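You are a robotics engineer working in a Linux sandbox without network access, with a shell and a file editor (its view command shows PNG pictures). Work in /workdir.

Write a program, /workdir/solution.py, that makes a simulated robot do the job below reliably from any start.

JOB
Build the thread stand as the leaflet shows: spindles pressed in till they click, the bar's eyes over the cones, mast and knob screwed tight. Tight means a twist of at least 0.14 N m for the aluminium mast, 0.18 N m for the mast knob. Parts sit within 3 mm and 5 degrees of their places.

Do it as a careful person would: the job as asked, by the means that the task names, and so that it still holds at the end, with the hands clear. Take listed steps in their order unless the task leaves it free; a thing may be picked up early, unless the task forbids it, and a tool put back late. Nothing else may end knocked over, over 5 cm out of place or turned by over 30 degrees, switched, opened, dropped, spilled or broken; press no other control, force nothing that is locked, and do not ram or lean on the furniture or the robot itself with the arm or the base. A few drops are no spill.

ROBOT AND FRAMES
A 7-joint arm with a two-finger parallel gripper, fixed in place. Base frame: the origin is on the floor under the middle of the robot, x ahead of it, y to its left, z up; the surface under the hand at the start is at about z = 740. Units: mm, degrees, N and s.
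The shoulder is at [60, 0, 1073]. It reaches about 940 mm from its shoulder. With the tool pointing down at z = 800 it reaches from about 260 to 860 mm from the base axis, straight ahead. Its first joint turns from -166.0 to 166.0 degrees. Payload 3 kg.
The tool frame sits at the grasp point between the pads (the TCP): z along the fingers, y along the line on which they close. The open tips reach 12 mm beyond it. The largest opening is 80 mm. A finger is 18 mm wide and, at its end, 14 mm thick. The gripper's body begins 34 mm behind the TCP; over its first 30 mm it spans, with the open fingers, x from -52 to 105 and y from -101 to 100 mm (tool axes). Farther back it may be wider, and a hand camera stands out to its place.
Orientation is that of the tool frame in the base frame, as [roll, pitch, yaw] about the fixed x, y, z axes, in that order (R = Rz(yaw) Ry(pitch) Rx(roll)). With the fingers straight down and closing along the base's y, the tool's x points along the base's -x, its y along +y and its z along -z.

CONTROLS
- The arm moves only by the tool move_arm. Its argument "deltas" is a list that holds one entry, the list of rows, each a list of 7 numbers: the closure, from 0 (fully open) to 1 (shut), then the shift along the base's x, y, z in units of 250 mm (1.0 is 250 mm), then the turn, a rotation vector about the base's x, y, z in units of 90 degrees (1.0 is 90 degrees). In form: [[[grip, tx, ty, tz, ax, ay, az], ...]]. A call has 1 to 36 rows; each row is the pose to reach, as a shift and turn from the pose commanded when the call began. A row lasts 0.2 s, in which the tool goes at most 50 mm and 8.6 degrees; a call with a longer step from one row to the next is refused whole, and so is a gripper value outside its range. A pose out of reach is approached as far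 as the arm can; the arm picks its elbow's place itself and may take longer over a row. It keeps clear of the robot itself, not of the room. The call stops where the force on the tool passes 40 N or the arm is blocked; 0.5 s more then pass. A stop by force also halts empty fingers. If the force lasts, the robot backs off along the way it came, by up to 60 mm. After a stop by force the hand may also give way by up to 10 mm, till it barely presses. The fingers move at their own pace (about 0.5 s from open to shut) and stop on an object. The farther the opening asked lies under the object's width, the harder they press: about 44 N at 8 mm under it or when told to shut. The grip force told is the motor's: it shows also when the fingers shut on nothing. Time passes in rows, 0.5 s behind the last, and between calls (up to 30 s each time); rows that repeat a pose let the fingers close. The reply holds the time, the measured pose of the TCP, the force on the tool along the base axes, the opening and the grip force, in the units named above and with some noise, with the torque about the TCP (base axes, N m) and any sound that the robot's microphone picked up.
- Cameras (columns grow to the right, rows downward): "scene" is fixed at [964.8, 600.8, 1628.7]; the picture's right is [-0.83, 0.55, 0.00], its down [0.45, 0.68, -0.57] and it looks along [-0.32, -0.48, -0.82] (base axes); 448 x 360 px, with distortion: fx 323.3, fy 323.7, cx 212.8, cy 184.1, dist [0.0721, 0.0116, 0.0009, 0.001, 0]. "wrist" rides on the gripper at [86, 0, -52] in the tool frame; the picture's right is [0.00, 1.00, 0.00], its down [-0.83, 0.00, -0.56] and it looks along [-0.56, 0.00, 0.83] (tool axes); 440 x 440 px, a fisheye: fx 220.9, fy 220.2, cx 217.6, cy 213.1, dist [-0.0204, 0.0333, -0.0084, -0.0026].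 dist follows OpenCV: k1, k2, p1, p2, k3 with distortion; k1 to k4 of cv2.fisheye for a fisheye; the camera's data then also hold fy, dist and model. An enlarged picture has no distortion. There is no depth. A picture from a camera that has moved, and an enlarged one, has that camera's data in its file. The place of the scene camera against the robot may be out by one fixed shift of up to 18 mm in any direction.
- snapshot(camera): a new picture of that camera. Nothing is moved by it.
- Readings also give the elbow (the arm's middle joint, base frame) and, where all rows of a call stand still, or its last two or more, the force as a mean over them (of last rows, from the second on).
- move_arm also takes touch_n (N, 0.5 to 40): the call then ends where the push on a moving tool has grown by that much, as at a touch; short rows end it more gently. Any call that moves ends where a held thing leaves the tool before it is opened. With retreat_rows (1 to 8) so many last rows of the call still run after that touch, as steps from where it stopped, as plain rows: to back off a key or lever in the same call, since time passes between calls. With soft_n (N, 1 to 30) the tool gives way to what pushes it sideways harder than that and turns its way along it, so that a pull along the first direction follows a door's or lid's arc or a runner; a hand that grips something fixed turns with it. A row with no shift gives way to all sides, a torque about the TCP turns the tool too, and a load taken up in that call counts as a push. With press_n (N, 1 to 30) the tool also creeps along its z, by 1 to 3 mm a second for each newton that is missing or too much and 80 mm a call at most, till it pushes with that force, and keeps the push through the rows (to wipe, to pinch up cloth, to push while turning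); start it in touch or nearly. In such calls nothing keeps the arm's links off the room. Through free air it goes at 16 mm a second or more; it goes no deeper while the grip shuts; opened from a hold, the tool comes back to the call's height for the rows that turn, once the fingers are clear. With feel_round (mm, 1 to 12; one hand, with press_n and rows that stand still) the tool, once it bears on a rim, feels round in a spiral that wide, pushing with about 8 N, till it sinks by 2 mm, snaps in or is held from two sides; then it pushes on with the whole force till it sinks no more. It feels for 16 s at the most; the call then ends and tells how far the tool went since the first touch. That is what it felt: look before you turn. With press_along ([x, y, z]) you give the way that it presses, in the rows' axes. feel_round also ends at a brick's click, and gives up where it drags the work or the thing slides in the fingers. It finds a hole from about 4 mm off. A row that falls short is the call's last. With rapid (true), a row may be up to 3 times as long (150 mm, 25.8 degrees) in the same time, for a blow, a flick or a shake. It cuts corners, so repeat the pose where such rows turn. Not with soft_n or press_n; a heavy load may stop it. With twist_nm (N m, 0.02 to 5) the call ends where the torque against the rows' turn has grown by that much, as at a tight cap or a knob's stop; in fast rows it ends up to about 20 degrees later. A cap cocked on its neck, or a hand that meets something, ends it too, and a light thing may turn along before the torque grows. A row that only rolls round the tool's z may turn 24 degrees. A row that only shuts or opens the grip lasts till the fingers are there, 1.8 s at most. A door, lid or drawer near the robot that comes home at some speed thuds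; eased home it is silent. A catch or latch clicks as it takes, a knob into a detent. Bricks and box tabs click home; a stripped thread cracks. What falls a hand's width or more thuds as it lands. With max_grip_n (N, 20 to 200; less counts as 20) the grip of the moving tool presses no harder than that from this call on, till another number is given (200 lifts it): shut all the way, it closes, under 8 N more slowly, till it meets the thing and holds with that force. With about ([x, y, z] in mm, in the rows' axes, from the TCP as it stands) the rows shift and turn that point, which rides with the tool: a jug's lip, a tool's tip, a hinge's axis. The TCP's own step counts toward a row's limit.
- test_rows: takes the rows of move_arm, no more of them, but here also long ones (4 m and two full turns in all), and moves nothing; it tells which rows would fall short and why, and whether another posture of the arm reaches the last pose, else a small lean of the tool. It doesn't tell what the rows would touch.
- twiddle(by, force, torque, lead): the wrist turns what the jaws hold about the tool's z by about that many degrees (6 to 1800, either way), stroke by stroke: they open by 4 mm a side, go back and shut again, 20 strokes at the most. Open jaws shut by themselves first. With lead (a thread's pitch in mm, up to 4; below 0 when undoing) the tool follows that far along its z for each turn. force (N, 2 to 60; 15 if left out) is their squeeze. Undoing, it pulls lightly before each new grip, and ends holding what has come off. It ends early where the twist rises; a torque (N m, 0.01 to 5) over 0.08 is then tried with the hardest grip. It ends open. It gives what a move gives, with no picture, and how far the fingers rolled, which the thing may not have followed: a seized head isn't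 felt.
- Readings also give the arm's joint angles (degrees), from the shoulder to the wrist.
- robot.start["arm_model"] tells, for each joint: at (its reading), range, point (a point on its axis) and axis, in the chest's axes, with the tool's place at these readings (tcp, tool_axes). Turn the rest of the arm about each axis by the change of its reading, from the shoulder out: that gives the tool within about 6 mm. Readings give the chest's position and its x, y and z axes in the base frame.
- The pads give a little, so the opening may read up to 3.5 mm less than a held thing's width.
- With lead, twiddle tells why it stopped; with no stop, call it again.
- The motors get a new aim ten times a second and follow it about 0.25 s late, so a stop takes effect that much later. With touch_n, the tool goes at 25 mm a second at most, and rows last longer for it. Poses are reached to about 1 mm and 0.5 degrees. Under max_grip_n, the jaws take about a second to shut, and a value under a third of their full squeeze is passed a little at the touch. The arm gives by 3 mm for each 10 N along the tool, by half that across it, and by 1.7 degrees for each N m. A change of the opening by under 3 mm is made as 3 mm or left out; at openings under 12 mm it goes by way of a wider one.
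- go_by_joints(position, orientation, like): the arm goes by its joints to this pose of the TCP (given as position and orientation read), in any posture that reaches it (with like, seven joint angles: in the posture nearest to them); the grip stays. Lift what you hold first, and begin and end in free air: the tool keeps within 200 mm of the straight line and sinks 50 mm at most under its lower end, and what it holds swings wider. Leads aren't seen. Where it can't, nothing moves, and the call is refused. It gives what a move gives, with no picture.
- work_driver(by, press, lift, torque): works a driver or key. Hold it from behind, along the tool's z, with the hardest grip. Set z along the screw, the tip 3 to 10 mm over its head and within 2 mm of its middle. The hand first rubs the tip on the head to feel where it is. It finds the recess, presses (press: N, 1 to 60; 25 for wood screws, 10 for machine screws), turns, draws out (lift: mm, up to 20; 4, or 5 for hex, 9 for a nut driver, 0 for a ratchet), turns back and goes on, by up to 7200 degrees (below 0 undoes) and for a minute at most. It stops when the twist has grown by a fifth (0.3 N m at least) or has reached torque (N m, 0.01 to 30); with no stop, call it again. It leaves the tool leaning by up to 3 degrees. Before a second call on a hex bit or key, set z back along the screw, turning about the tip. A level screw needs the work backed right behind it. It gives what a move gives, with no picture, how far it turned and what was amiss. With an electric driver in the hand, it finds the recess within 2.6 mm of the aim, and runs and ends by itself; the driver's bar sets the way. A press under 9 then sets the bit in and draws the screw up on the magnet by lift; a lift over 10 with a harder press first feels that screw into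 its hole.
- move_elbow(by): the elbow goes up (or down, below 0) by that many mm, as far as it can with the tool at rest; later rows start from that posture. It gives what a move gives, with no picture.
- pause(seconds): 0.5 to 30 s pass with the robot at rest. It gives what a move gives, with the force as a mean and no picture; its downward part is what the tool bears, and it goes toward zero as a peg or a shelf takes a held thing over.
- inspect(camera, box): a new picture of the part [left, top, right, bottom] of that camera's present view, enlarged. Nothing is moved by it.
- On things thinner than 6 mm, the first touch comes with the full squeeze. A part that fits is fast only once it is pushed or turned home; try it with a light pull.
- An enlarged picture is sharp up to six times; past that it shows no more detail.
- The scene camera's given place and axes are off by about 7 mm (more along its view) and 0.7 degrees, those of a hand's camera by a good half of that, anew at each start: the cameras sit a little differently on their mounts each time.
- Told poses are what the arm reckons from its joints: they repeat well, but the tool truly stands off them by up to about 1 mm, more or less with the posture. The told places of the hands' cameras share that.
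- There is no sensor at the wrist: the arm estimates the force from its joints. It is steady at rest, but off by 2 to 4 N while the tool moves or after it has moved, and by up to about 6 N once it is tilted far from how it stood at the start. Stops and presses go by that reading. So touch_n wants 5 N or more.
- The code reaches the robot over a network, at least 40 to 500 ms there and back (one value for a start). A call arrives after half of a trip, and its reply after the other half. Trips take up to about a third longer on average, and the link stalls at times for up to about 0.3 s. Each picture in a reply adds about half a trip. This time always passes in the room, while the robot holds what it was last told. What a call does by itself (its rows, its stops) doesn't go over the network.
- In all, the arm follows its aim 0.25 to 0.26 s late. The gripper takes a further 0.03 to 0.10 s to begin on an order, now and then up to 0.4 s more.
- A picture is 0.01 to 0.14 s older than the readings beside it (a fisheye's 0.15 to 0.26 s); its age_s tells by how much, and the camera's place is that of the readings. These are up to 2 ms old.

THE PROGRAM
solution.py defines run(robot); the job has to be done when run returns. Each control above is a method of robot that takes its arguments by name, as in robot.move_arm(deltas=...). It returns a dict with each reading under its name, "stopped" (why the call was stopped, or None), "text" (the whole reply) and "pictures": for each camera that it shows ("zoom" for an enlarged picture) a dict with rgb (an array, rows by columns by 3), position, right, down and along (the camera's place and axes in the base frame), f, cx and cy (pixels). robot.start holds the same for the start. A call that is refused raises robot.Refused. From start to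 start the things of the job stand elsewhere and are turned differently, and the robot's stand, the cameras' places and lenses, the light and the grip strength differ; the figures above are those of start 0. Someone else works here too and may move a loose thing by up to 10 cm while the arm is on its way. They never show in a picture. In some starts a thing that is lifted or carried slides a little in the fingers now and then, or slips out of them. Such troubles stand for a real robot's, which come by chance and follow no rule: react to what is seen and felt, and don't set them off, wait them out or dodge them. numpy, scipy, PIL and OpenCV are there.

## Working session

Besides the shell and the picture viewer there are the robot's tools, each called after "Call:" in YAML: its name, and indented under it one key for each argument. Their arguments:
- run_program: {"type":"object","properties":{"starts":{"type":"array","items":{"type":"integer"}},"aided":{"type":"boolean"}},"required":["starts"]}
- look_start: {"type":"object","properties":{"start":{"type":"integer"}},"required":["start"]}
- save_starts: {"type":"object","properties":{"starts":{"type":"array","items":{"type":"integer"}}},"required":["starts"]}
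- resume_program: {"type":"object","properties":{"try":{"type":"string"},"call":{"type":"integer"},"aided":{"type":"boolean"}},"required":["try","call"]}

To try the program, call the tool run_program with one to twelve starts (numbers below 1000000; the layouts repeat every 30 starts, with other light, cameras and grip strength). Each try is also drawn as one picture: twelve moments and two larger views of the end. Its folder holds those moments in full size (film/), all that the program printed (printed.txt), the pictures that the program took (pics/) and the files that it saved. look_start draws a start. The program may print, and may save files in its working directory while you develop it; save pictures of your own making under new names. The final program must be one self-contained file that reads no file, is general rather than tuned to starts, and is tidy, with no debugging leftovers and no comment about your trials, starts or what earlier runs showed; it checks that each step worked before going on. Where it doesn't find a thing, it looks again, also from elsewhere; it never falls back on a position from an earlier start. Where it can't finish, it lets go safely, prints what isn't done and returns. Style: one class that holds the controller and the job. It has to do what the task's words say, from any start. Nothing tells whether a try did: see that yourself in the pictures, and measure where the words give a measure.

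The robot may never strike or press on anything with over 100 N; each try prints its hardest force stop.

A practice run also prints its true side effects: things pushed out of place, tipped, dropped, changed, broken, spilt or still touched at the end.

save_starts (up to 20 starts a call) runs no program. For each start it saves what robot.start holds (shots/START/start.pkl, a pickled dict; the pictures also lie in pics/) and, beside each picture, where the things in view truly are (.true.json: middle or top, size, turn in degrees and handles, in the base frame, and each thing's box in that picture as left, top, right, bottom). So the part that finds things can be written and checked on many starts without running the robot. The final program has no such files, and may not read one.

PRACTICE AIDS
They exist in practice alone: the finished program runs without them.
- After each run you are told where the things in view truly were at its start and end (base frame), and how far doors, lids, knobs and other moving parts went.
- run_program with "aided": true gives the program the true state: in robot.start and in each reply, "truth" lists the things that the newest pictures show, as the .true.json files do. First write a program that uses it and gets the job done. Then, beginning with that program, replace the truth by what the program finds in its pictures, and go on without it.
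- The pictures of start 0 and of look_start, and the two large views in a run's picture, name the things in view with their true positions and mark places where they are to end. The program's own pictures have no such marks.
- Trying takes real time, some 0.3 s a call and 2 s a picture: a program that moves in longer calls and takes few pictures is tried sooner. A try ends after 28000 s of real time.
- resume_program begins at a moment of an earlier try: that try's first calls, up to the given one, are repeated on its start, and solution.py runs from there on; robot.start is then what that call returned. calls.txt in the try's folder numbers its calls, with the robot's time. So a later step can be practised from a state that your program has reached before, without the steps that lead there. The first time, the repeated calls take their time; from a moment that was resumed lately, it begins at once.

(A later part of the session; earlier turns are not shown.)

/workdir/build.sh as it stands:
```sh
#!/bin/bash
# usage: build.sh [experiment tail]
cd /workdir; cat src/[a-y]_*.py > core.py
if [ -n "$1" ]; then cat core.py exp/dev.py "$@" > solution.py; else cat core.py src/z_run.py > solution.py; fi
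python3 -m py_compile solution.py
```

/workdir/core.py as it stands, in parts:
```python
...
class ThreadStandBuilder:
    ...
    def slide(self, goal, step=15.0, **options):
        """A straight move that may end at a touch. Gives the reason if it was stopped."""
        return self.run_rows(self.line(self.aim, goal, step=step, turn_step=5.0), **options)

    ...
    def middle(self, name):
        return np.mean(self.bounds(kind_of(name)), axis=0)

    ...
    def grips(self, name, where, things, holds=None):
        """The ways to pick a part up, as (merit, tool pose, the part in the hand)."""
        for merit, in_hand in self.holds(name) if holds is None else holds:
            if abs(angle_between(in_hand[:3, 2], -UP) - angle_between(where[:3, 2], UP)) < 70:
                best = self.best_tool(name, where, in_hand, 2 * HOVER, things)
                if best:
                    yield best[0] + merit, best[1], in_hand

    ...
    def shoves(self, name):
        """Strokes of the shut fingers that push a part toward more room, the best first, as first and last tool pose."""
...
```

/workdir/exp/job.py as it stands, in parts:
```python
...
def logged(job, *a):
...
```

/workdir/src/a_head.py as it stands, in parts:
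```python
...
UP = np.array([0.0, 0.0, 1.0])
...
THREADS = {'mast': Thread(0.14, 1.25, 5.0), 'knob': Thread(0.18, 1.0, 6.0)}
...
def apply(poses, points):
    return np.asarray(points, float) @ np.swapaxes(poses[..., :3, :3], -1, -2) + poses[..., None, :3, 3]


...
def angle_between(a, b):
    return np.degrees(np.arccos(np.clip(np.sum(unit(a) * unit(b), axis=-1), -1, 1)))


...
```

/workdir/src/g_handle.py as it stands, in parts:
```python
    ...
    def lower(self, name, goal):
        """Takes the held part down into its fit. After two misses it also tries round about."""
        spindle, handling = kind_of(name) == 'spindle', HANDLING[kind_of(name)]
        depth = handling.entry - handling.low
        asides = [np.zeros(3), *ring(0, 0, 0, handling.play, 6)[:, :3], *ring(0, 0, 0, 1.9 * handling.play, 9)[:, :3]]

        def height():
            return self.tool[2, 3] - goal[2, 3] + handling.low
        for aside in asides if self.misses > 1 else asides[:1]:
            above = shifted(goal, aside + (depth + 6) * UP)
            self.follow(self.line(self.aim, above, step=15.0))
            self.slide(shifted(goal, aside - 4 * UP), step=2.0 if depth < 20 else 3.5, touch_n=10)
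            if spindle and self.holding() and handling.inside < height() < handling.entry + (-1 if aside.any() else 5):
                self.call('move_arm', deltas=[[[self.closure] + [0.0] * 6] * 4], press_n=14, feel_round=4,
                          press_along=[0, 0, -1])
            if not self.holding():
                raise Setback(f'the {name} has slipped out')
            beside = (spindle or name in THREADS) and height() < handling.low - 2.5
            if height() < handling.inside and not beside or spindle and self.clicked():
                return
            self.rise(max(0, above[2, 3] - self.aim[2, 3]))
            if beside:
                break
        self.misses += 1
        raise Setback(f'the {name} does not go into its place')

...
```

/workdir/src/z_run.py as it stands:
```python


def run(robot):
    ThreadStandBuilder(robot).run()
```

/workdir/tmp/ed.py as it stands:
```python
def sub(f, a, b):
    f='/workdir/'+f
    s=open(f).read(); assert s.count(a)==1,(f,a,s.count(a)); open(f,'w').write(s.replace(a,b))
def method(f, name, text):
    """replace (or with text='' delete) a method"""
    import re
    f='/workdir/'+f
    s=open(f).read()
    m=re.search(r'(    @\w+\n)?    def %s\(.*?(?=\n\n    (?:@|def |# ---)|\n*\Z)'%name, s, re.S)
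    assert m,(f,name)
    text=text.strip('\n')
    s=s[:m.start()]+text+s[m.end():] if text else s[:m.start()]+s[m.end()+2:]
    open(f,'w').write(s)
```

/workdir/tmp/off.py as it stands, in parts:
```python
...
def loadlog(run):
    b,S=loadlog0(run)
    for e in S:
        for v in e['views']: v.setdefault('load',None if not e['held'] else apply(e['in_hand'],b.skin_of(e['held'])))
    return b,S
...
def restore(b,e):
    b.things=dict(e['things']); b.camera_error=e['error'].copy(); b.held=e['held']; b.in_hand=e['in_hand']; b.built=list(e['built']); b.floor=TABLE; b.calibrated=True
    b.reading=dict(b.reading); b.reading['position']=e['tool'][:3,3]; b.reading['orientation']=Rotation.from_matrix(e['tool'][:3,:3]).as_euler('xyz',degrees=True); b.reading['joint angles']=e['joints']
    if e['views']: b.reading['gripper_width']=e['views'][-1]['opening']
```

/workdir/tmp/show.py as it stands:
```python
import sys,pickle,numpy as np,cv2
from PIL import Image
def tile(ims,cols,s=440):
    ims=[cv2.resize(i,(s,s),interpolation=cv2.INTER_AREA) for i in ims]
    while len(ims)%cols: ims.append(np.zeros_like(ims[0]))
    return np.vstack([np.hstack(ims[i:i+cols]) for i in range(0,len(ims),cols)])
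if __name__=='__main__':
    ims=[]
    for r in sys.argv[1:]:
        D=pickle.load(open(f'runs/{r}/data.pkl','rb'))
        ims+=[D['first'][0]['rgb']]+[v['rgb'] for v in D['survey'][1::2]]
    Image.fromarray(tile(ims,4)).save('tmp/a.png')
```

```bash
cd /workdir; grep -n "def push_down" -A36 src/g_handle.py; grep -n "MOST_TWIST =" src/a_head.py; awk '/lower first spindle/{f=1} f&&/^  #/{print} /MOUNT second spindle/{exit}' runs/033_start31/full.txt | cut -c1-330
```

```text
185:    def push_down(self):
186-        """Pushes down in short steps till a click, a firm force or a slip, and eases off again."""
187-        lowest = self.tool[2, 3] - 5
188-        for _ in range(10):
189-            if not self.clicked() and self.tool[2, 3] > lowest and self.reading['force'][2] < 30:
190-                self.slide(shifted(self.aim, -3 * UP), step=1.5, touch_n=20)
191-        self.slide(self.tool)
192-
193-    def press_home(self, name):
194-        """Presses a spindle that stands in its socket in till it clicks; if it slips in the grip, with the fingertips.
195-
196-        Without a click, a pull tells whether it is fast.
197-        """
198-        if not self.clicked():
199-            self.grip_in_line(name, 15.0)
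200-            self.push_down()
201-        self.let_go()
202-        if self.clicked():
203-            return
204-        self.set_opening(0)
205-        top = apply(self.seat(name), [2 * self.middle(name)])[0]
206-        self.slide(pose(top - 12 * self.aim[:3, 2], self.aim[:3, :3]), step=2.0, touch_n=8)
207-        self.push_down()
208-        self.rise(HOVER)
209-        if not self.clicked():
210-            self.grip_in_line(name, 15.0)
211-            if self.comes_loose():
212-                self.misses += 1
213-                raise Setback(f'the {name} has not clicked')
214-
215-    def roll(self, angle):
216-        """Turns the tool about its z. Tells whether a high twist has stopped it."""
217-        return 'torque' in (self.slide(self.aim @ pose(axes=yawed(angle)), twist_nm=MOST_TWIST) or '')
218-
219-    def last_turn(self, name):
220-        """Turns a thread's head on in short strokes till it has twice borne a firm twist. Gives the lesser of the two.
221-
115:FIRM_TWIST, MOST_TWIST = 0.31, 0.5
  #44 move_arm  p[547.0, 543.3, 861.0] d[-0.3 -0.3  0.2] F[0.2, -0.4, 1.2] T[0.26, 0.01, 0.01] w11.5 g23.0 q[  49   46   -1   81    2   53 -115]
  #45 move_arm {'touch_n': 10} p[547.3, 544.1, 851.6] d[0. 0. 0.] F[0.5, 0.0, 0.6] T[0.37, 0.02, 0.05] w11.5 g23.0 q[  49   47   -1   80    1   53 -115] stopped in row 10: the force on the tool changed by as much as was asked; the commanded pose now lies on the row's line, as far along as the tool got
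  #46 move_arm {'press_n': 14, 'feel_round': 4, 'press_along': [0, 0, -1]} p[546.7, 544.7, 838.2] d[0. 0. 0.] F[-0.51, -2.28, 7.2] T[0.05, 0.17, 0.06] w11.5 g22.7 q[  48   49    0   80   -1   51 -114] the tool went since the first touch: [-0.3, 0.5, -3.2]
  #47 move_arm  p[546.0, 544.9, 855.6] d[-0.7  0.2 -5.2] F[0.5, -0.5, -0.4] T[0.3, -0.1, 0.14] w11.5 g22.8 q[  48   47    1   81   -1   53 -114]
  #48 move_arm {'touch_n': 20} p[546.2, 544.5, 906.5] d[ 0.1 -0.4  0.4] F[0.0, -0.9, -1.0] T[0.27, 0.01, -0.28] w11.5 g23.0 q[  47   42    1   80   -1   57 -114]
  #49 move_arm  p[547.3, 543.3, 879.9] d[ 0.  -0.3  0.1] F[0.5, -0.3, 0.9] T[0.14, 0.02, 0.03] w11.5 g22.9 q[  47   44    2   81   -1   55 -114]
  #50 inspect
  #51 inspect
  #52 inspect
  #53 move_arm  p[547.3, 544.1, 904.0] d[ 0.   0.6 -0.8] F[0.7, -0.5, 0.9] T[0.1, -0.02, -0.03] w11.5 g23.1 q[  47   43    2   80   -1   57 -114]
  #54 inspect
  #55 inspect
  #56 move_arm  p[546.8, 543.5, 857.5] d[-0.3 -0.4 -0.4] F[0.6, 0.1, 0.5] T[0.05, 0.21, 0.07] w11.5 g23.0 q[  48   47    0   80    0   53 -114]
  #57 move_arm {'touch_n': 10} p[547.3, 544.1, 848.9] d[0. 0. 0.] F[0.6, -0.6, 1.2] T[0.16, 0.35, 0.0] w11.5 g23.6 q[  48   48    0   80   -1   53 -114] stopped in row 9: the force on the tool changed by as much as was asked; the commanded pose now lies on the row's line, as far along as the tool got
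  #58 move_arm {'press_n': 14, 'feel_round': 4, 'press_along': [0, 0, -1]} p[548.6, 541.9, 835.6] d[0. 0. 0.] F[-0.41, -1.19, 7.74] T[0.38, 0.09, 0.1] w11.5 g23.0 q[  46   48    2   81   -2   50 -115] the tool went since the first touch: [1.6, -2.5, -2.8]
  #59 move_arm  p[546.7, 540.6, 852.6] d[-1.9 -1.3 -5.3] F[1.0, -1.3, -0.6] T[0.23, 0.07, 0.01] w11.5 g22.8 q[  46   47    3   81   -2   53 -115]
  #60 move_arm {'touch_n': 20} p[547.3, 540.8, 903.3] d[0.4 0.1 0.2] F[0.3, -0.9, -0.2] T[0.26, 0.06, -0.02] w11.5 g23.0 q[  46   42    3   81   -2   57 -115]
  #61 move_arm  p[601.6, 522.0, 901.4] d[0.  0.3 0.1] F[1.1, -0.3, 0.3] T[0.2, 0.18, 0.0] w11.5 g22.8 q[  50   43   -5   82  -16   47 -108]
  #62 inspect
  #63 move_arm  p[586.7, 497.6, 897.0] d[-0.2 -0.1 -0.1] F[1.9, 0.0, 0.2] T[0.12, 0.19, -0.01] w11.5 g22.8 q[ 54  41 -12  86   3  51 -54]
  #64 move_arm  p[579.2, 484.3, 894.5] d[ 0.2 -0.3 -0.3] F[1.0, -0.5, 0.4] T[0.16, 0.24, -0.11] w11.5 g23.1 q[ 56  41 -17  87  13  54 -24]
  #65 inspect
  #66 move_arm  p[546.5, 543.1, 877.1] d[-0.1 -0.2  0.2] F[0.9, 0.0, -0.2] T[0.16, 0.11, 0.11] w11.5 g23.4 q[ 57  45 -12  81  11  55 -30]
  #67 go_by_joints {'position': [546.5, 543.1, 877.1], 'orientation': [179.8, 0.4, -107.5], 'like': [48.075371484456525, 44.67299560708336, -1.893568936810251e-14, 80.85445544525997, 0.3143918797503792, 54.42465147661446, -24.841673242087992]} p[546.4, 543.5, 877.5] d[-0.1  0.4  0.4] F[1.1, -0.7, -0.2] T[0.31, -0.05, -0.01] w11.
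  #68 inspect
  #69 inspect
  #70 inspect
  #71 move_arm  p[546.2, 543.2, 901.6] d[-0.3  0.1 -0.5] F[1.2, -0.1, -1.1] T[0.25, 0.17, 0.17] w11.5 g22.8 q[ 47  42   1  81  -1  56 -24]
  #72 inspect
  #73 inspect
  #74 move_arm  p[547.2, 542.3, 858.3] d[-0.1  0.1  0.4] F[1.0, -0.5, 0.3] T[0.08, 0.14, 0.11] w11.5 g22.9 q[ 47  46   2  81  -1  52 -24]
  #75 move_arm {'touch_n': 10} p[547.5, 542.5, 846.7] d[0. 0. 0.] F[0.6, 0.2, -0.7] T[0.22, 0.22, -0.02] w11.5 g22.3 q[ 47  47   2  81  -1  52 -24] stopped in row 11: the force on the tool changed by as much as was asked; the commanded pose now lies on the row's line, as far along as the tool got
  #76 move_arm {'press_n': 14, 'feel_round': 4, 'press_along': [0, 0, -1]} p[547.3, 543.1, 833.9] d[0. 0. 0.] F[-0.68, -0.34, 6.66] T[0.11, -0.03, 0.19] w11.5 g22.1 q[ 46  49   2  80  -1  52 -24] the tool went since the first touch: [-0.2, 0.3, -12.8] heard: snap stopped in row 4: it sank and bears again, or is held from two sid
  #77 move_arm  p[547.3, 543.1, 833.9] d[0. 0. 0.] F[0.99, 0.12, 0.13] T[0.12, -0.02, 0.23] w25.5 g0.1 q[ 46  49   2  80  -1  52 -24]
  #78 move_arm  p[547.4, 542.5, 883.9] d[ 0.1 -0.6  0. ] F[2.4, -0.2, -0.7] T[0.17, 0.16, -0.13] w25.5 g0.0 q[ 46  44   2  80  -1  56 -24]
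```

```bash
cd /workdir/tmp && python3 - <<'EOF'
from ed import *
sub('src/g_handle.py',"""            beside = (spindle or name in THREADS) and height() < handling.low - 2.5
""","")
sub('src/g_handle.py',"""step=2.0 if depth < 20 else 3.5, touch_n=10)
""","""step=2.0 if depth < 20 else 3.5, touch_n=10)
            beside = (spindle or name in THREADS) and height() < handling.low - 2.5
""")
EOF
cd /workdir; cat > exp/x.py <<'EOF'

class Trial(Dropper):
    skip = False
    def press_home(self, name):
        self.skip = name == 'second spindle'
        super().press_home(name)
    def push_down(self):
        if self.skip and self.held:
            self.skip = False
            return self.slide(self.tool)
        super().push_down()

def run(robot):
    logged(Trial(robot, ['first holder', 'second holder', 'bar', 'knob']))
EOF
./build.sh exp/job.py exp/drop.py exp/x.py; cat tmp/sum.sh
```

```text
#!/bin/bash
# summary of a run's log
for d in "$@"; do echo "== $d"; grep -E "DROPPED|RESULT|search|Setback|MOUNT|check_hold|take |put_down|off_seat|False|Not done|is built|END|calibrated|Error" $(ls $d/full.txt 2>/dev/null || echo $d/printed.txt) | sed -e 's/np.float64//g; s/array//g; s/  */ /g; s/ cpu / c/' | cut -c1-${W:-170}; done
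```

Call:
run_program:
  starts: [61,63,66,72]
  aided: true

```text
start 61: the program ran to its end; ended at 1225 s after 449 calls; force stops 0; side effects: none; picture: runs/040_start61/film.png
truly, at the start (base frame, mm): oblong iron foot middle [600.0, 521.0, 757.0], turned -22.0 degrees; cone holder middle [784.0, 178.0, 762.0], turned -57.0 degrees; red thread cone middle [631.0, 105.0, 762.0], turned 110.0 degrees; cone holder middle [702.0, 311.0, 764.0], turned 166.0 degrees; blue thread cone middle [584.0, 241.0, 792.0], turned -93.0 degrees; thread guide bar middle [429.0, 646.0, 760.0], turned 130.0 degrees; wooden spindle middle [388.0, 554.0, 800.0], turned 130.0 degrees; wooden spindle middle [350.0, 600.0, 800.0], turned 130.0 degrees; aluminium mast middle [304.0, 656.0, 844.0], turned 130.0 degrees; mast knob middle [285.0, 528.0, 748.0], turned -150.0 degrees; thread stand leaflet middle [310.0, 283.0, 873.0], turned 137.0 degrees; mast board middle [378.0, 637.0, 754.0], turned 130.0 degrees
truly, at the end (base frame, mm): oblong iron foot middle [600.0, 521.0, 757.0], turned -22.0 degrees; cone holder middle [654.0, 499.0, 786.0], turned 167.0 degrees; red thread cone middle [546.0, 542.0, 825.0], turned 28.0 degrees; cone holder middle [546.0, 543.0, 786.0], turned -41.0 degrees; blue thread cone middle [654.0, 500.0, 825.0], turned -110.0 degrees; thread guide bar middle [600.0, 521.0, 941.0], turned 157.0 degrees; wooden spindle middle [546.0, 543.0, 809.0], turned 120.0 degrees; wooden spindle middle [654.0, 500.0, 809.0], turned 103.0 degrees; aluminium mast middle [600.0, 521.0, 858.0], turned 102.0 degrees; mast knob middle [600.0, 521.0, 953.0], turned 161.0 degrees; thread stand leaflet middle [310.0, 283.0, 873.0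], turned 137.0 degrees; mast board middle [378.0, 637.0, 754.0], turned 130.0 degrees
RESULT missing []

start 63: the program ran to its end; ended at 923 s after 355 calls; force stops 0; side effects: none; picture: runs/040_start63/film.png
truly, at the start (base frame, mm): oblong iron foot middle [580.0, 516.0, 757.0], turned 28.0 degrees; cone holder middle [702.0, 253.0, 756.0], turned -29.0 degrees; red thread cone middle [790.0, 190.0, 792.0], turned -86.0 degrees; cone holder middle [653.0, 378.0, 762.0], turned 16.0 degrees; blue thread cone middle [840.0, 305.0, 800.0], turned -49.0 degrees; thread guide bar middle [460.0, 693.0, 760.0], turned 141.0 degrees; wooden spindle middle [439.0, 595.0, 800.0], turned 141.0 degrees; wooden spindle middle [392.0, 632.0, 800.0], turned 141.0 degrees; aluminium mast middle [336.0, 677.0, 844.0], turned 141.0 degrees; mast knob middle [275.0, 726.0, 748.0], turned 109.0 degrees; thread stand leaflet middle [415.0, 339.0, 873.0], turned 137.0 degrees
truly, at the end (base frame, mm): oblong iron foot middle [579.0, 516.0, 757.0], turned 27.0 degrees; cone holder middle [752.0, 511.0, 759.0], turned -51.0 degrees; red thread cone middle [790.0, 190.0, 792.0], turned -86.0 degrees; cone holder middle [631.0, 542.0, 786.0], turned -82.0 degrees; blue thread cone middle [631.0, 543.0, 825.0], turned 54.0 degrees; thread guide bar middle [409.0, 546.0, 744.0], turned 138.0 degrees; wooden spindle middle [528.0, 489.0, 809.0], turned 127.0 degrees; wooden spindle middle [631.0, 543.0, 809.0], turned 123.0 degrees; aluminium mast middle [579.0, 516.0, 858.0], turned 119.0 degrees; mast knob middle [275.0, 726.0, 748.0], turned 109.0 degrees; thread stand leaflet middle [414.0, 339.0, 873.0], turned 137.0 degrees; mast board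 middle [412.0, 673.0, 754.0], turned 141.0 degrees
the first holder cannot be gripped. | RESULT failed first holder | the blue cone needs another grip. | the bar cannot be gripped. | RESULT failed bar | RESULT missing ['first holder', 'red cone', 'bar', 'knob']

start 66: the program ran to its end; ended at 1088 s after 470 calls; force stops 0; side effects: none; picture: runs/040_start66/film.png
truly, at the start (base frame, mm): oblong iron foot middle [509.0, 565.0, 757.0], turned 57.0 degrees; cone holder middle [699.0, 266.0, 762.0], turned 168.0 degrees; red thread cone middle [600.0, 307.0, 792.0], turned -40.0 degrees; cone holder middle [672.0, 370.0, 764.0], turned -27.0 degrees; blue thread cone middle [507.0, 409.0, 762.0], turned -94.0 degrees; thread guide bar middle [363.0, 790.0, 760.0], turned 135.0 degrees; wooden spindle middle [332.0, 694.0, 800.0], turned 135.0 degrees; wooden spindle middle [289.0, 736.0, 800.0], turned 135.0 degrees; aluminium mast middle [238.0, 787.0, 844.0], turned 135.0 degrees; mast knob middle [283.0, 642.0, 748.0], turned 67.0 degrees; thread stand leaflet middle [292.0, 428.0, 873.0], turned 139.0 degrees
truly, at the end (base frame, mm): 
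no place to look from. | RESULT failed knob | RESULT missing ['bar', 'knob']

start 72: the program ran to its end; ended at 1206 s after 486 calls; force stops 0; side effects: none; picture: runs/040_start72/film.png
truly, at the start (base frame, mm): oblong iron foot middle [447.0, 493.0, 757.0], turned 93.0 degrees; cone holder middle [566.0, 329.0, 764.0], turned -145.0 degrees; red thread cone middle [735.0, 337.0, 800.0], turned 88.0 degrees; cone holder middle [683.0, 413.0, 764.0], turned -150.0 degrees; blue thread cone middle [625.0, 201.0, 792.0], turned 38.0 degrees; thread guide bar middle [314.0, 704.0, 760.0], turned 126.0 degrees; wooden spindle middle [267.0, 615.0, 800.0], turned 126.0 degrees; wooden spindle middle [232.0, 664.0, 800.0], turned 126.0 degrees; aluminium mast middle [190.0, 722.0, 844.0], turned 126.0 degrees; mast knob middle [204.0, 625.0, 754.0], turned 23.0 degrees
truly, at the end (base frame, mm): oblong iron foot middle [447.0, 493.0, 757.0], turned 93.0 degrees; cone holder middle [449.0, 435.0, 786.0], turned 31.0 degrees; red thread cone middle [449.0, 435.0, 825.0], turned 1.0 degrees; cone holder middle [443.0, 551.0, 786.0], turned -116.0 degrees; blue thread cone middle [443.0, 551.0, 825.0], turned 156.0 degrees; thread guide bar middle [447.0, 493.0, 941.0], turned 93.0 degrees; aluminium mast middle [447.0, 493.0, 858.0], turned 97.0 degrees; mast knob middle [447.0, 493.0, 953.0], turned -108.0 degrees; thread stand leaflet middle [201.0, 415.0, 873.0], turned 135.0 degrees; cone board middle [654.0, 357.0, 744.0], turned 135.0 degrees
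the knob is not found. | RESULT missing []
```

```bash
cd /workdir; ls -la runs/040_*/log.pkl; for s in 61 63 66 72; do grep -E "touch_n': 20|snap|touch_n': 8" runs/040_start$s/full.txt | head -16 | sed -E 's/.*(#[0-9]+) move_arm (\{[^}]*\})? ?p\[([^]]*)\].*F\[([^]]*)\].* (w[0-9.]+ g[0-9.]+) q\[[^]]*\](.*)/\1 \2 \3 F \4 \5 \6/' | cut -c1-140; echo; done
```

```text
-rw-r--r-- 1 agent agent 60748425 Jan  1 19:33 runs/040_start61/log.pkl
-rw-r--r-- 1 agent agent 53124091 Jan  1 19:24 runs/040_start63/log.pkl
-rw-r--r-- 1 agent agent 69536915 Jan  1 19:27 runs/040_start66/log.pkl
-rw-r--r-- 1 agent agent 64816837 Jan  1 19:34 runs/040_start72/log.pkl
  #4 snapshot
#45 {'press_n': 14, 'feel_round': 4, 'press_along': [0, 0, -1]} 546.4, 543.9, 840.6 F -1.65, -0.77, 8.7 w11.8 g27.9  the tool went since the
#71 {'touch_n': 8} 655.3, 500.3, 874.9 F 0.3, 0.6, 3.2 w0.0 g21.8 
#72 {'touch_n': 20} 655.6, 500.8, 874.9 F 0.3, 0.5, 7.9 w0.0 g22.2 
#73 {'touch_n': 20} 655.7, 501.1, 874.7 F 0.2, 0.8, 11.9 w0.0 g21.9 
#74 {'touch_n': 20} 656.2, 500.8, 874.6 F 0.4, 0.0, 15.9 w0.0 g21.5 
#75 {'touch_n': 20} 656.4, 500.6, 873.8 F -0.7, -0.3, 19.2 w0.0 g21.2  heard: snap
  #172 snapshot
  #228 snapshot
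  #338 snapshot
  #388 snapshot

  #5 snapshot
#46 {'touch_n': 20} 528.1, 490.3, 841.4 F -2.9, -2.2, 8.6 w11.6 g34.7 
#47 {'touch_n': 20} 528.3, 490.6, 841.2 F -4.0, -3.3, 14.3 w11.6 g34.9 
#48 {'touch_n': 20} 528.3, 490.6, 840.4 F -5.2, -5.3, 18.6 w11.6 g35.1  heard: snap
#75 {'touch_n': 8} 630.4, 543.8, 874.5 F -1.3, -0.9, 2.1 w0.0 g27.0  stopped in row 8: the force on the tool changed by as much as was asked
#76 {'touch_n': 20} 630.9, 544.3, 874.4 F -1.5, -0.8, 5.9 w0.0 g27.6 
#77 {'touch_n': 20} 630.7, 544.2, 874.3 F -1.1, -1.1, 9.7 w0.0 g27.5 
#78 {'touch_n': 20} 631.5, 544.8, 874.2 F -1.5, -1.4, 14.0 w0.0 g26.8 
#79 {'touch_n': 20} 631.3, 544.5, 873.4 F -2.3, -3.5, 17.3 w0.0 g27.5  heard: snap
  #130 snapshot
#148 {'touch_n': 8} 773.8, 452.0, 771.9 F -0.7, 0.0, 3.4 w0.0 g27.7 
#149 {'touch_n': 8} 759.5, 478.2, 773.3 F -1.0, 0.2, 0.3 w0.0 g27.2  stopped in row 10: the force on the tool changed by as much as was aske
  #206 snapshot
#260 {'touch_n': 8} 849.1, 357.7, 833.9 F -0.2, 0.0, 2.9 w40.5 g35.4 
  #308 snapshot
#325 {'touch_n': 8} 291.0, 619.2, 757.0 F -2.6, -1.8, 0.3 w0.0 g27.5 

  #4 snapshot
#45 {'touch_n': 8} 550.5, 200.4, 826.5 F -1.9, -0.1, -0.4 w40.5 g32.9  stopped in row 9: the force on the tool changed by as much as was ask
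#66 {'touch_n': 8} 505.2, 81.0, 765.5 F -0.7, 1.3, -0.8 w52.7 g33.1  stopped in row 9: the force on the tool changed by as much as was asked
#90 {'touch_n': 8} 475.3, 99.9, 828.3 F -1.1, 1.2, -3.5 w39.3 g33.2  stopped in row 8: the force on the tool changed by as much as was asked
#118 {'touch_n': 20} 478.8, 516.9, 843.0 F -1.7, -1.9, 4.1 w11.7 g33.0 
#119 {'touch_n': 20} 479.3, 517.5, 842.8 F -3.0, -3.5, 9.6 w11.7 g32.7 
#120 {'touch_n': 20} 479.8, 518.0, 842.6 F -2.3, -3.8, 14.7 w11.6 g32.8 
#121 {'touch_n': 20} 479.3, 518.3, 841.8 F -4.9, -6.0, 19.3 w11.6 g33.0  heard: snap
#147 {'touch_n': 8} 540.7, 614.2, 875.4 F -0.6, 0.7, 1.4 w0.0 g25.8 
#148 {'touch_n': 20} 541.3, 615.0, 875.2 F -0.8, 0.1, 5.8 w0.0 g25.9 
#149 {'touch_n': 20} 541.4, 614.8, 875.1 F -0.5, 0.0, 9.9 w0.0 g25.8 
#150 {'touch_n': 20} 541.7, 615.3, 875.0 F -0.6, 0.0, 13.8 w0.0 g26.0 
#151 {'touch_n': 20} 542.3, 615.6, 874.1 F -2.5, -0.9, 17.8 w0.0 g25.8  heard: snap
  #209 snapshot
  #263 snapshot
  #398 snapshot

  #5 snapshot
#44 {'touch_n': 20} 450.1, 436.7, 841.9 F -2.8, -1.4, 15.8 w12.0 g30.2 
#45 {'touch_n': 20} 449.8, 435.9, 841.2 F -5.7, -2.7, 17.8 w12.0 g29.9  heard: snap
#71 {'touch_n': 8} 443.8, 552.2, 874.6 F -2.3, 1.5, 2.4 w0.0 g23.2 
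#72 {'touch_n': 20} 444.6, 552.0, 874.3 F -1.7, 0.6, 4.6 w0.0 g23.1 
#73 {'touch_n': 20} 443.8, 551.7, 873.5 F -4.1, 1.0, 10.2 w0.0 g23.0  heard: snap
  #153 snapshot
  #207 snapshot
  #316 snapshot
  #368 snapshot
```

```bash
cd /workdir && tmp/sum.sh runs/040_start63 | sed -n '12,200p' | cut -c1-230
```

```text
[77s c30] search tray 0.75 (([412.13, 673.75, 744. ]), ([0., 0., 1.]))
[77s c31] search other tray 0.74 (([788.53, 368.81, 744. ]), ([0., 0., 1.]))
[77s c32] calibrated [-4.1 -3.33 0.98 -0.19 0.05 0.04] at [579.13 516.73 757.5 ] tilt 0.0 yaw 27.6 err [-0.87 0.73 0.5 ] true yaw 28.0
[77s c38] MOUNT first spindle
[95s c40] take first spindle point [ 0. -0. 85.] tilt 0.0 tool [438.75 595.01 832.86] lean (([-0., -0., 0.]), (66.4493051961157))
[112s c42] check_hold first spindle shift [0. 0. 0.] turn [0. 0. 0.] score 0.64 at [527.19 489.95 847.31] tilt 0.4 yaw 52.7 err [-0.81 0.95 0.31] true yaw 128.0
[128s c42] MOUNT second spindle
[136s c43] take second spindle point [ 0. -0. 85.] tilt 0.0 tool [391.98 632.13 833.16] lean (([-0., -0., 0.]), (-28.54011936917283))
[154s c45] check_hold second spindle shift [0. 0. 0.] turn [0. 0. 0.] score 0.73 at [630.62 544.22 846.8 ] tilt 0.2 yaw -42.2 err [-0.38 0.22 -0.2 ] true yaw 126.0
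[196s c45] MOUNT mast
[204s c47] take mast point [ 0. -0. 168.] tilt 0.0 tool [335.35 677.1 916.31] lean (([-0., 0., 0.]), (-103.53312444725881))
[223s c48] check_hold mast shift [0. 0. 0.] turn [0. 0. 0.] score 0.5 at [579.3 517.19 896.08] tilt 0.2 yaw -127.2 err [-0.7 0.19 1.08] true yaw 118.0
[352s c50] off_seat mast ((0.8085332129593022), (0.00011459665254114654), (0.0))
[352s c50] MOUNT first holder
[362s c51] take first holder point [ 0. -0. 28.] tilt 0.0 tool [701.83 254.03 768.36] lean (([ 0., 0., -0.]), (170.0369986711582))
[388s c53] DROPPED first holder from [598.6 279.2 998.4] [([756.0, 497.0, 760.0], -39.0), ([648.0, 400.0, 761.0], -1.0)]
Setback: injected.
[390s c53] MOUNT first holder
[406s c58] search first holder 0.46 (([754.86, 497.79, 764.07]), ([-0.42, -0.74, -0.52]))
[452s c66] refine first holder False [0.0] at [737.47 530.82 761.7 ] tilt 114.9 yaw -29.7 err [-14.53 19.82 2.7 ] true yaw -51.0
[473s c73] search first holder 0.51 (([751.52, 510.74, 764.17]), ([-0.59, -0.58, -0.57]))
Setback: the first holder cannot be gripped.
[498s c79] MOUNT first holder
Setback: the first holder cannot be gripped.
[509s c84] MOUNT first holder
Setback: the first holder cannot be gripped.
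[520s c89] MOUNT first holder
Setback: the first holder cannot be gripped.
[531s c94] MOUNT first holder
Setback: the first holder cannot be gripped.
RESULT failed first holder
[542s c99] MOUNT second holder
[551s c100] take second holder point [ 0. -0. 28.] tilt 0.0 tool [645.88 401.61 772.2 ] lean (([-7.23, -7.04, 0. ]), (136.18132040649857))
[574s c102] DROPPED second holder from [644.4 420.4 860.4] [([752.0, 511.0, 759.0], -51.0), ([648.0, 399.0, 761.0], -2.0)]
Setback: injected.
[576s c102] MOUNT second holder
[596s c107] search second holder 0.57 (([647.51, 399.33, 761.24]), ([-0.11, 0.09, 0.99]))
[609s c108] take second holder point [ 0. -0. 28.] tilt 0.0 tool [645.85 400.89 771.88] lean (([-7.44, -7. , 0. ]), (-45.19909581730547))
[632s c110] check_hold second holder shift [0. 0. 0.] turn [0. 0. 0.] score 0.15 at [630.53 543.16 902.36] tilt 0.3 yaw -122.1 err [-0.47 0.16 -0.64] true yaw -79.0
[656s c111] off_seat second holder ((0.5549676813615269), (0.00011459665254114654), (-0.0))
[656s c111] MOUNT blue cone
[665s c115] take blue cone point [-0. -0. 86.] tilt 24.0 tool [839.34 305.61 834.12] lean (([ 18.38, -15.44, 0. ]), (-130.0279931282485))
[682s c119] put_down blue cone [848.5 357.45 748. ]
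[688s c120] check_hold blue cone shift [0. 0. 0.] turn [0. 0. 0.] score 0.35 at [848.87 357.75 825.04] tilt 0.1 yaw -147.1 err [-0.13 0.75 0.04] true yaw -66.0
Setback: the blue cone needs another grip.
[698s c120] MOUNT blue cone
[704s c123] take blue cone point [-0. -0. 86.] tilt 24.0 tool [849.26 356.86 833.33] lean (([ 7.34, -22.85, 0. ]), (-162.1882338769113))
[730s c125] check_hold blue cone shift [0. 0. 0.] turn [0. 0. 0.] score 0.39 at [630.53 542.15 938.07] tilt 0.2 yaw -43.0 err [-0.47 0.15 -0.93] true yaw 53.0
[756s c126] off_seat blue cone ((0.6571705031768377), (0.00011459347208369784), (-0.0))
[756s c126] MOUNT bar
[764s c128] take bar point [ 0. -1.53 14.89] tilt 8.0 tool [458.82 692.09 770.38] lean (([ 6.25, -5. , 0. ]), (-38.64908339639538))
[790s c129] DROPPED bar from [382.7 577.2 923.1] [([373.0, 572.0, 744.0], 138.0)]
Setback: injected.
[791s c129] MOUNT bar
[803s c136] search bar 0.59 (([372.62, 571.86, 745.2 ]), ([ 0.01, -0.02, 1. ]))
Setback: the bar cannot be gripped.
[862s c151] MOUNT bar
Setback: the bar cannot be gripped.
[876s c157] MOUNT bar
Setback: the bar cannot be gripped.
[890s c164] MOUNT bar
Setback: the bar cannot be gripped.
[905s c171] MOUNT bar
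Setback: the bar cannot be gripped.
RESULT failed bar
RESULT missing ['first holder', 'red cone', 'bar', 'knob']
[922s c178] END 558 MB
```

View /workdir/runs/040_start63/film.png

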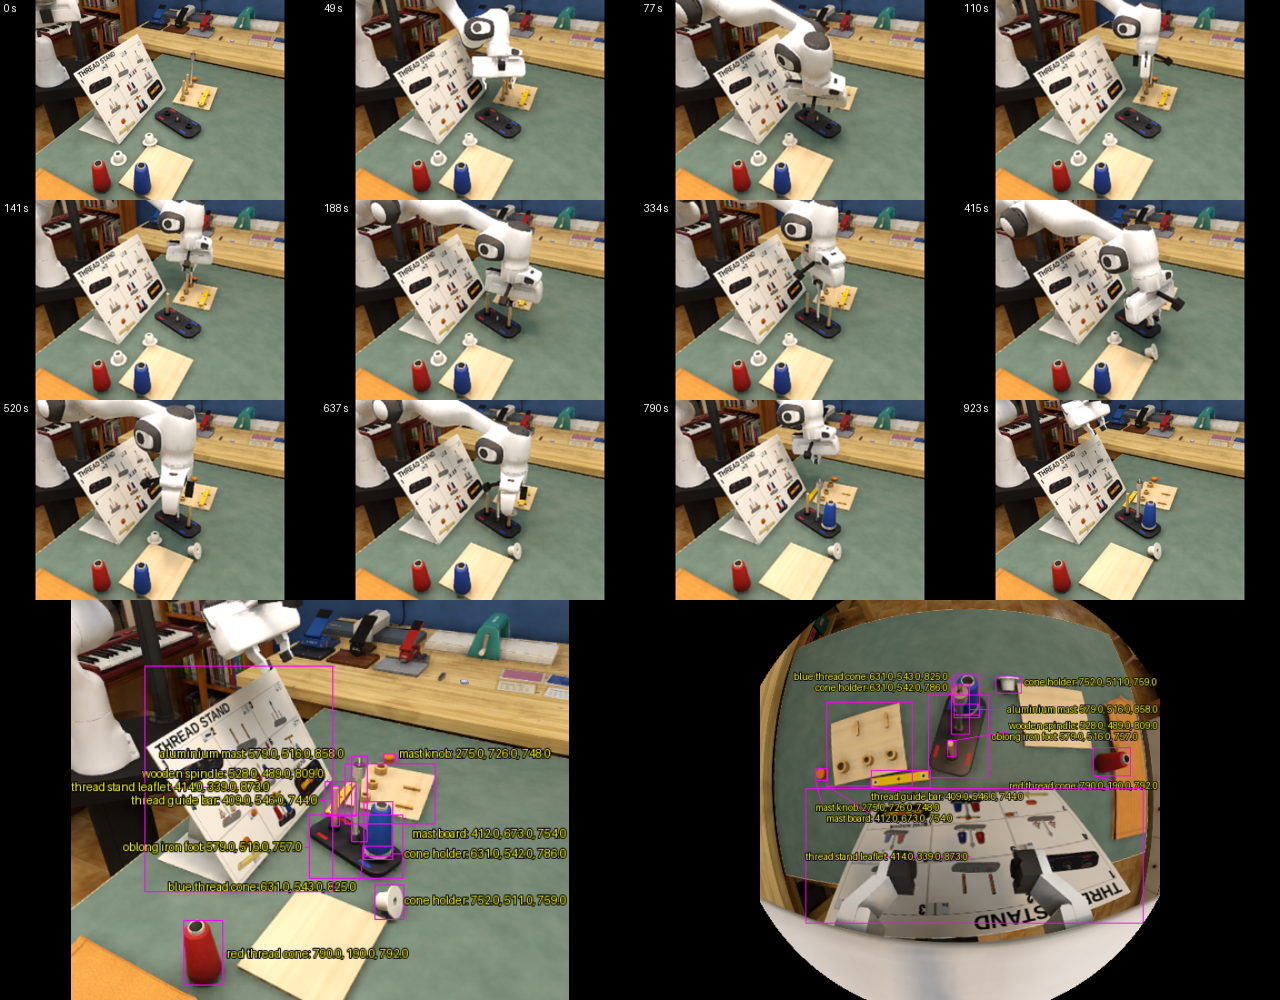

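```bash
cd /workdir && tmp/sum.sh runs/040_start66 | awk '/MOUNT bar/{f=1} f' | cut -c1-230; cat tmp/off.py tmp/v6.py
```

```text
[904s c135] MOUNT bar
[915s c139] take bar point [48. -1.39 13.9 ] tilt 25.2 tool [395.37 755.26 769.87] lean (([22.3 , 11.79, -0. ]), (-43.08343383086546))
[946s c141] DROPPED bar from [405.2 561.9 952.3] [([390.0, 626.0, 744.0], 87.0)]
Setback: injected.
[947s c141] MOUNT bar
[960s c148] search bar 0.63 (([389.26, 626.66, 745.21]), ([-0.03, -0.02, 1. ]))
[977s c150] take bar point [ 0. -0. 15.] tilt 0.0 tool [388.83 626.45 755.72] lean (([ 0., 0., -0.]), (-92.5196956936353))
[997s c152] check_hold bar shift [0. 0. 0.] turn [0. 0. 0.] score 0.49 at [507.54 566.43 982.33] tilt 0.2 yaw -123.3 err [-0.46 0.43 0.33] true yaw 56.0
[1014s c153] off_seat bar ((0.42181816890308826), (0.00011459665254114654), (-0.12381044173642408))
[1014s c153] MOUNT knob
[1022s c155] take knob point [ 0. -0. 15.] tilt 0.0 tool [281.97 642.08 755.78] lean (([-0., 0., 0.]), (20.241320330278516))
[1052s c157] DROPPED knob from [538.5 601.3 994.5] []
Setback: injected.
[1054s c157] MOUNT knob
[1064s c160] search knob 0.54 (([450.41, 908.08, 749.57]), ([ 0.08, -0.01, -1. ]))
Setback: no place to look from.
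[1068s c160] MOUNT knob
Setback: no place to look from.
[1070s c160] MOUNT knob
Setback: no place to look from.
[1071s c160] MOUNT knob
Setback: no place to look from.
[1072s c160] MOUNT knob
Setback: no place to look from.
RESULT failed knob
[1081s c161] off_seat bar ((1.125912109601532), (0.00011459665254114654), (-7.501610819989438))
RESULT missing ['bar', 'knob']
[1088s c161] END 666 MB
import pickle,sys,glob,numpy as np,cv2,time
sys.path.insert(0,'/workdir'); sys.path.insert(0,'/workdir/tmp')
from core import *
import core
from show import tile
from PIL import Image
np.set_printoptions(precision=2, suppress=True, linewidth=190)
NAMES={'oblong iron foot':'foot','red thread cone':'red cone','blue thread cone':'blue cone','thread guide bar':'bar','aluminium mast':'mast','mast knob':'knob','thread stand leaflet':'leaflet','mast board':'rack','cone board':'tray','wooden spindle':'spindle','cone holder':'holder'}
STARTS=[1,3,4,6,7,8,9,10,12,15,18,19]
def truths(tr):
    out={}
    for t in tr:
        n=NAMES.get(t['name'])
        if not n: continue
        c=np.array(t['centre'])
        if n in('spindle','holder'):
            if any(k.endswith(n) and np.linalg.norm(np.array(v['centre'])-c)<8 for k,v in out.items()): continue
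            n=('second ' if 'first '+n in out else 'first ')+n
        out[n]=t
    return out
def tpose(n,t):
    R=yawed(float(t['yaw'])); return pose(np.array(t['centre'])-R@[0,96.5 if n=='leaflet' else 0,t['size'][2]/2],R)
class R:
    pass
def load(s):
    D=pickle.load(open(glob.glob(f'/workdir/runs/01[01]_start{s}/data.pkl')[0],'rb'))
    r=R(); r.start=dict(D['start'],pictures={}); b=ThreadStandBuilder(r); b.lenses=D['lenses']
    D['T']=truths(D['truth'])
    return b,D
def draw(b,view,items,scale=2):
    im=cv2.resize(view['rgb'],None,fx=scale,fy=scale,interpolation=cv2.INTER_CUBIC); im=np.clip(im*(110/np.median(im)),0,255).astype(np.uint8)
    for n,P in items:
        pts,d,shown=(p[0] for p in b.outline(n,P[None],view)); px,_=b.project(view,pts); ok=b.open_pixels(view,n)[b.pixel_index(view,px)]&shown
        for i in np.flatnonzero(ok):
            c=tuple(int(round(v*16)) for v in (px[i]+.5)*scale-.5); cv2.circle(im,c,20 if i<len(d) else 28,(255,0,255) if i<len(d) else (0,255,255),-1,cv2.LINE_AA,4)
    return im
def loadlog(run):
    b,S=loadlog0(run)
    for e in S:
        for v in e['views']: v.setdefault('load',None if not e['held'] else apply(e['in_hand'],b.skin_of(e['held'])))
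    return b,S
def loadlog0(run):
    D=pickle.load(open(glob.glob(f'/workdir/runs/{run}*/log.pkl')[0],'rb'))
    r=R(); r.start=dict(D['start']); b=ThreadStandBuilder(r)
    return b,D['saved']
def restore(b,e):
    b.things=dict(e['things']); b.camera_error=e['error'].copy(); b.held=e['held']; b.in_hand=e['in_hand']; b.built=list(e['built']); b.floor=TABLE; b.calibrated=True
    b.reading=dict(b.reading); b.reading['position']=e['tool'][:3,3]; b.reading['orientation']=Rotation.from_matrix(e['tool'][:3,:3]).as_euler('xyz',degrees=True); b.reading['joint angles']=e['joints']
    if e['views']: b.reading['gripper_width']=e['views'][-1]['opening']
from off import *
b,S=loadlog(sys.argv[1]); ims=[]
for i in map(int,sys.argv[2:]):
    e=S[i]; restore(b,e)
    for v in e['views']: ims.append(draw(b,v,[(e['name'],e['things'][e['name']])] if e['name'] else list(e['things'].items()),2))
Image.fromarray(tile(ims[:12],3,600)).save('/workdir/tmp/a.png')
```

```bash
cd /workdir && ./build.sh >/dev/null; cd tmp && cat > g1.py <<'EOF'
from off import *
b,S=loadlog('040_start63')
for i,e in enumerate(S):
    if e['name'] in('first holder','bar') and e['what']=='refine': print(i,e['n'],e['name'],apply(e['things'][e['name']],[b.middle(e['name'])])[0],e['things'][e['name']][:3,2])
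name='first holder'
e=[e for e in S if e['name']==name][-1]; restore(b,e); b.aim=b.tool
b.overviews=[s for s in S if s['what']=='survey' and s['n']<e['n']][-1]['views']
w=b.things[name]
print('grips',[(round(m,1),round(angle_between(h[:3,2],-UP))) for m,t,h in b.grips(name,w,b.things)])
for gone in b.things:
    if gone!=name:
        g=list(b.grips(name,w,{k:v for k,v in b.things.items() if k!=gone}))
        if g: print('without',gone,len(g))
print('alone',[(round(m,1),round(angle_between(h[:3,2],-UP)),np.linalg.inv(h)[:3,3]) for m,t,h in b.grips(name,w,{name:w})])
print('shoves',len(list(b.shoves(name))))
EOF
time python3 g1.py
```

```text
19 115 first holder [702.04 253.96 756.08] [-0. -0.  1.]
20 118 first holder [701.83 254.03 756.36] [ 0. -0.  1.]
21 122 first holder [701.84 254.01 756.37] [-0. -0.  1.]
23 141 first holder [756.33 498.01 761.32] [-0.45 -0.79 -0.42]
24 144 first holder [756.37 498.08 761.7 ] [-0.45 -0.79 -0.42]
25 153 first holder [737.47 530.82 761.7 ] [-0.45 -0.79 -0.42]
27 164 first holder [752.09 511.4  760.12] [-0.63 -0.65 -0.41]
28 167 first holder [752.62 511.58 762.21] [-0.64 -0.66 -0.41]
29 170 first holder [752.32 510.95 762.47] [-0.58 -0.57 -0.58]
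30 172 first holder [753.83 513.03 759.25] [-0.51 -0.6  -0.61]
31 175 first holder [751.48 511.42 760.71] [-0.56 -0.64 -0.53]
32 177 first holder [753.6  512.61 759.96] [-0.51 -0.61 -0.61]
33 180 first holder [754.73 513.57 758.38] [-0.54 -0.49 -0.68]
34 182 first holder [753.85 512.69 759.77] [-0.51 -0.61 -0.61]
35 185 first holder [752.95 512.16 759.63] [-0.49 -0.61 -0.63]
36 187 first holder [752.78 512.26 761.67] [-0.53 -0.6  -0.6 ]
59 293 bar [459.79 693.34 759.75] [-0. -0.  1.]
60 295 bar [459.77 693.29 759.49] [-0. -0.  1.]
61 300 bar [459.64 693.21 759.69] [-0. -0.  1.]
63 318 bar [372.59 572.06 743.86] [0. 0. 1.]
64 320 bar [372.25 571.89 743.41] [0. 0. 1.]
65 330 bar [408.47 546.35 743.75] [0. 0. 1.]
66 332 bar [408.53 546.34 743.81] [0. 0. 1.]
67 335 bar [408.56 546.3  743.84] [0. 0. 1.]
68 337 bar [408.59 546.41 743.96] [0. 0. 1.]
69 340 bar [408.41 546.37 743.74] [0. 0. 1.]
70 342 bar [408.41 546.39 743.77] [0. 0. 1.]
71 345 bar [408.52 546.52 743.96] [0. 0. 1.]
72 347 bar [408.27 546.16 743.4 ] [0. 0. 1.]
73 350 bar [408.3  546.2  743.95] [0. 0. 1.]
74 352 bar [408.3  546.26 743.8 ] [0. 0. 1.]
grips []
alone [(np.float64(10.5), 75, array([-0., -0., 12.])), (np.float64(3.4), 90, array([-0., -0., 12.]))]
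shoves 0
real	0m11.484s
user	0m16.959s
sys	0m0.179s
```

```bash
cd /workdir && for d in runs/0{20,23,31,33}_start*; do f=$d/full.txt; [ -f $f ] || f=$d/printed.txt; echo "$d: $(awk '/MOUNT|make_ready/{m=$(NF-1)" "$NF} /Setback/&&/left the tool|slipped|not in the fingers/{printf "[%s] ", m}' $f)"; done; grep -h -B1 "Setback.*\(left the tool\|slipped\)" runs/0{20,23,31,33}_start*/full.txt | grep "#" | cut -c1-140
```

```text
runs/020_start2: 
runs/020_start3: 
runs/020_start4: [red cone] [blue cone] [MOUNT knob] 
runs/020_start6: 
runs/023_start13: [MOUNT mast] [red cone] 
runs/023_start14: 
runs/023_start15: [MOUNT mast] 
runs/023_start16: 
runs/023_start17: 
runs/023_start3: 
runs/031_start10: [red cone] 
runs/031_start11: 
runs/031_start16: 
runs/031_start18: 
runs/031_start4: 
runs/031_start9: 
runs/033_start31: [red cone] [blue cone] 
runs/033_start37: 
runs/033_start38: [second spindle] 
runs/033_start42: 
runs/033_start44: 
runs/033_start46: 
  #81 move_arm  p[406.5, 610.4, 966.7] d[0. 0. 0.] F[1.8, 0.4, -0.2] T[0.07, 0.16, 0.08] w0.0 g24.7 q[ 55  33   6  87  -4  60 -37] stopped i
  #214 move_arm  p[655.8, 252.3, 935.3] d[0. 0. 0.] F[-0.7, 0.4, 1.5] T[-0.02, -0.08, 0.01] w0.0 g24.0 q[ 19  26   4 104  -3  50 -49] heard:
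  #81 move_arm  p[480.2, 518.8, 973.8] d[0. 0. 0.] F[-1.2, 1.3, -0.2] T[0.19, -0.17, -0.12] w0.0 g21.5 q[ 72  28 -24  97  13  58  49] stops 
  #221 move_arm {'touch_n': 12} p[688.0, -350.3, 870.0] d[0. 0. 0.] F[0.5, -0.2, -0.1] T[0.12, 0.09, 0.19] w0.0 g19.5 q[ -28   43   -2   84 
  #263 move_arm  p[587.0, 49.0, 846.5] d[0. 0. 0.] F[0.3, 0.0, -0.2] T[0.2, -0.02, -0.04] w0.0 g18.0 q[  1  19  -3 133  86  41 -68] stops so
  #315 move_arm  p[587.3, 250.4, 946.1] d[0. 0. 0.] F[0.6, -1.6, 0.4] T[0.41, 0.1, -0.09] w0.0 g18.3 q[ 19  15   6 118  -2  47  46] stops so
  #59 move_arm  p[675.2, 68.7, 880.4] d[0. 0. 0.] F[1.2, -1.0, -1.3] T[0.14, 0.1, -0.02] w0.0 g28.7 q[  16   27  -10  112    8   42 -106] stgrep: runs/020_start*/full.txt: No such file or directory
```

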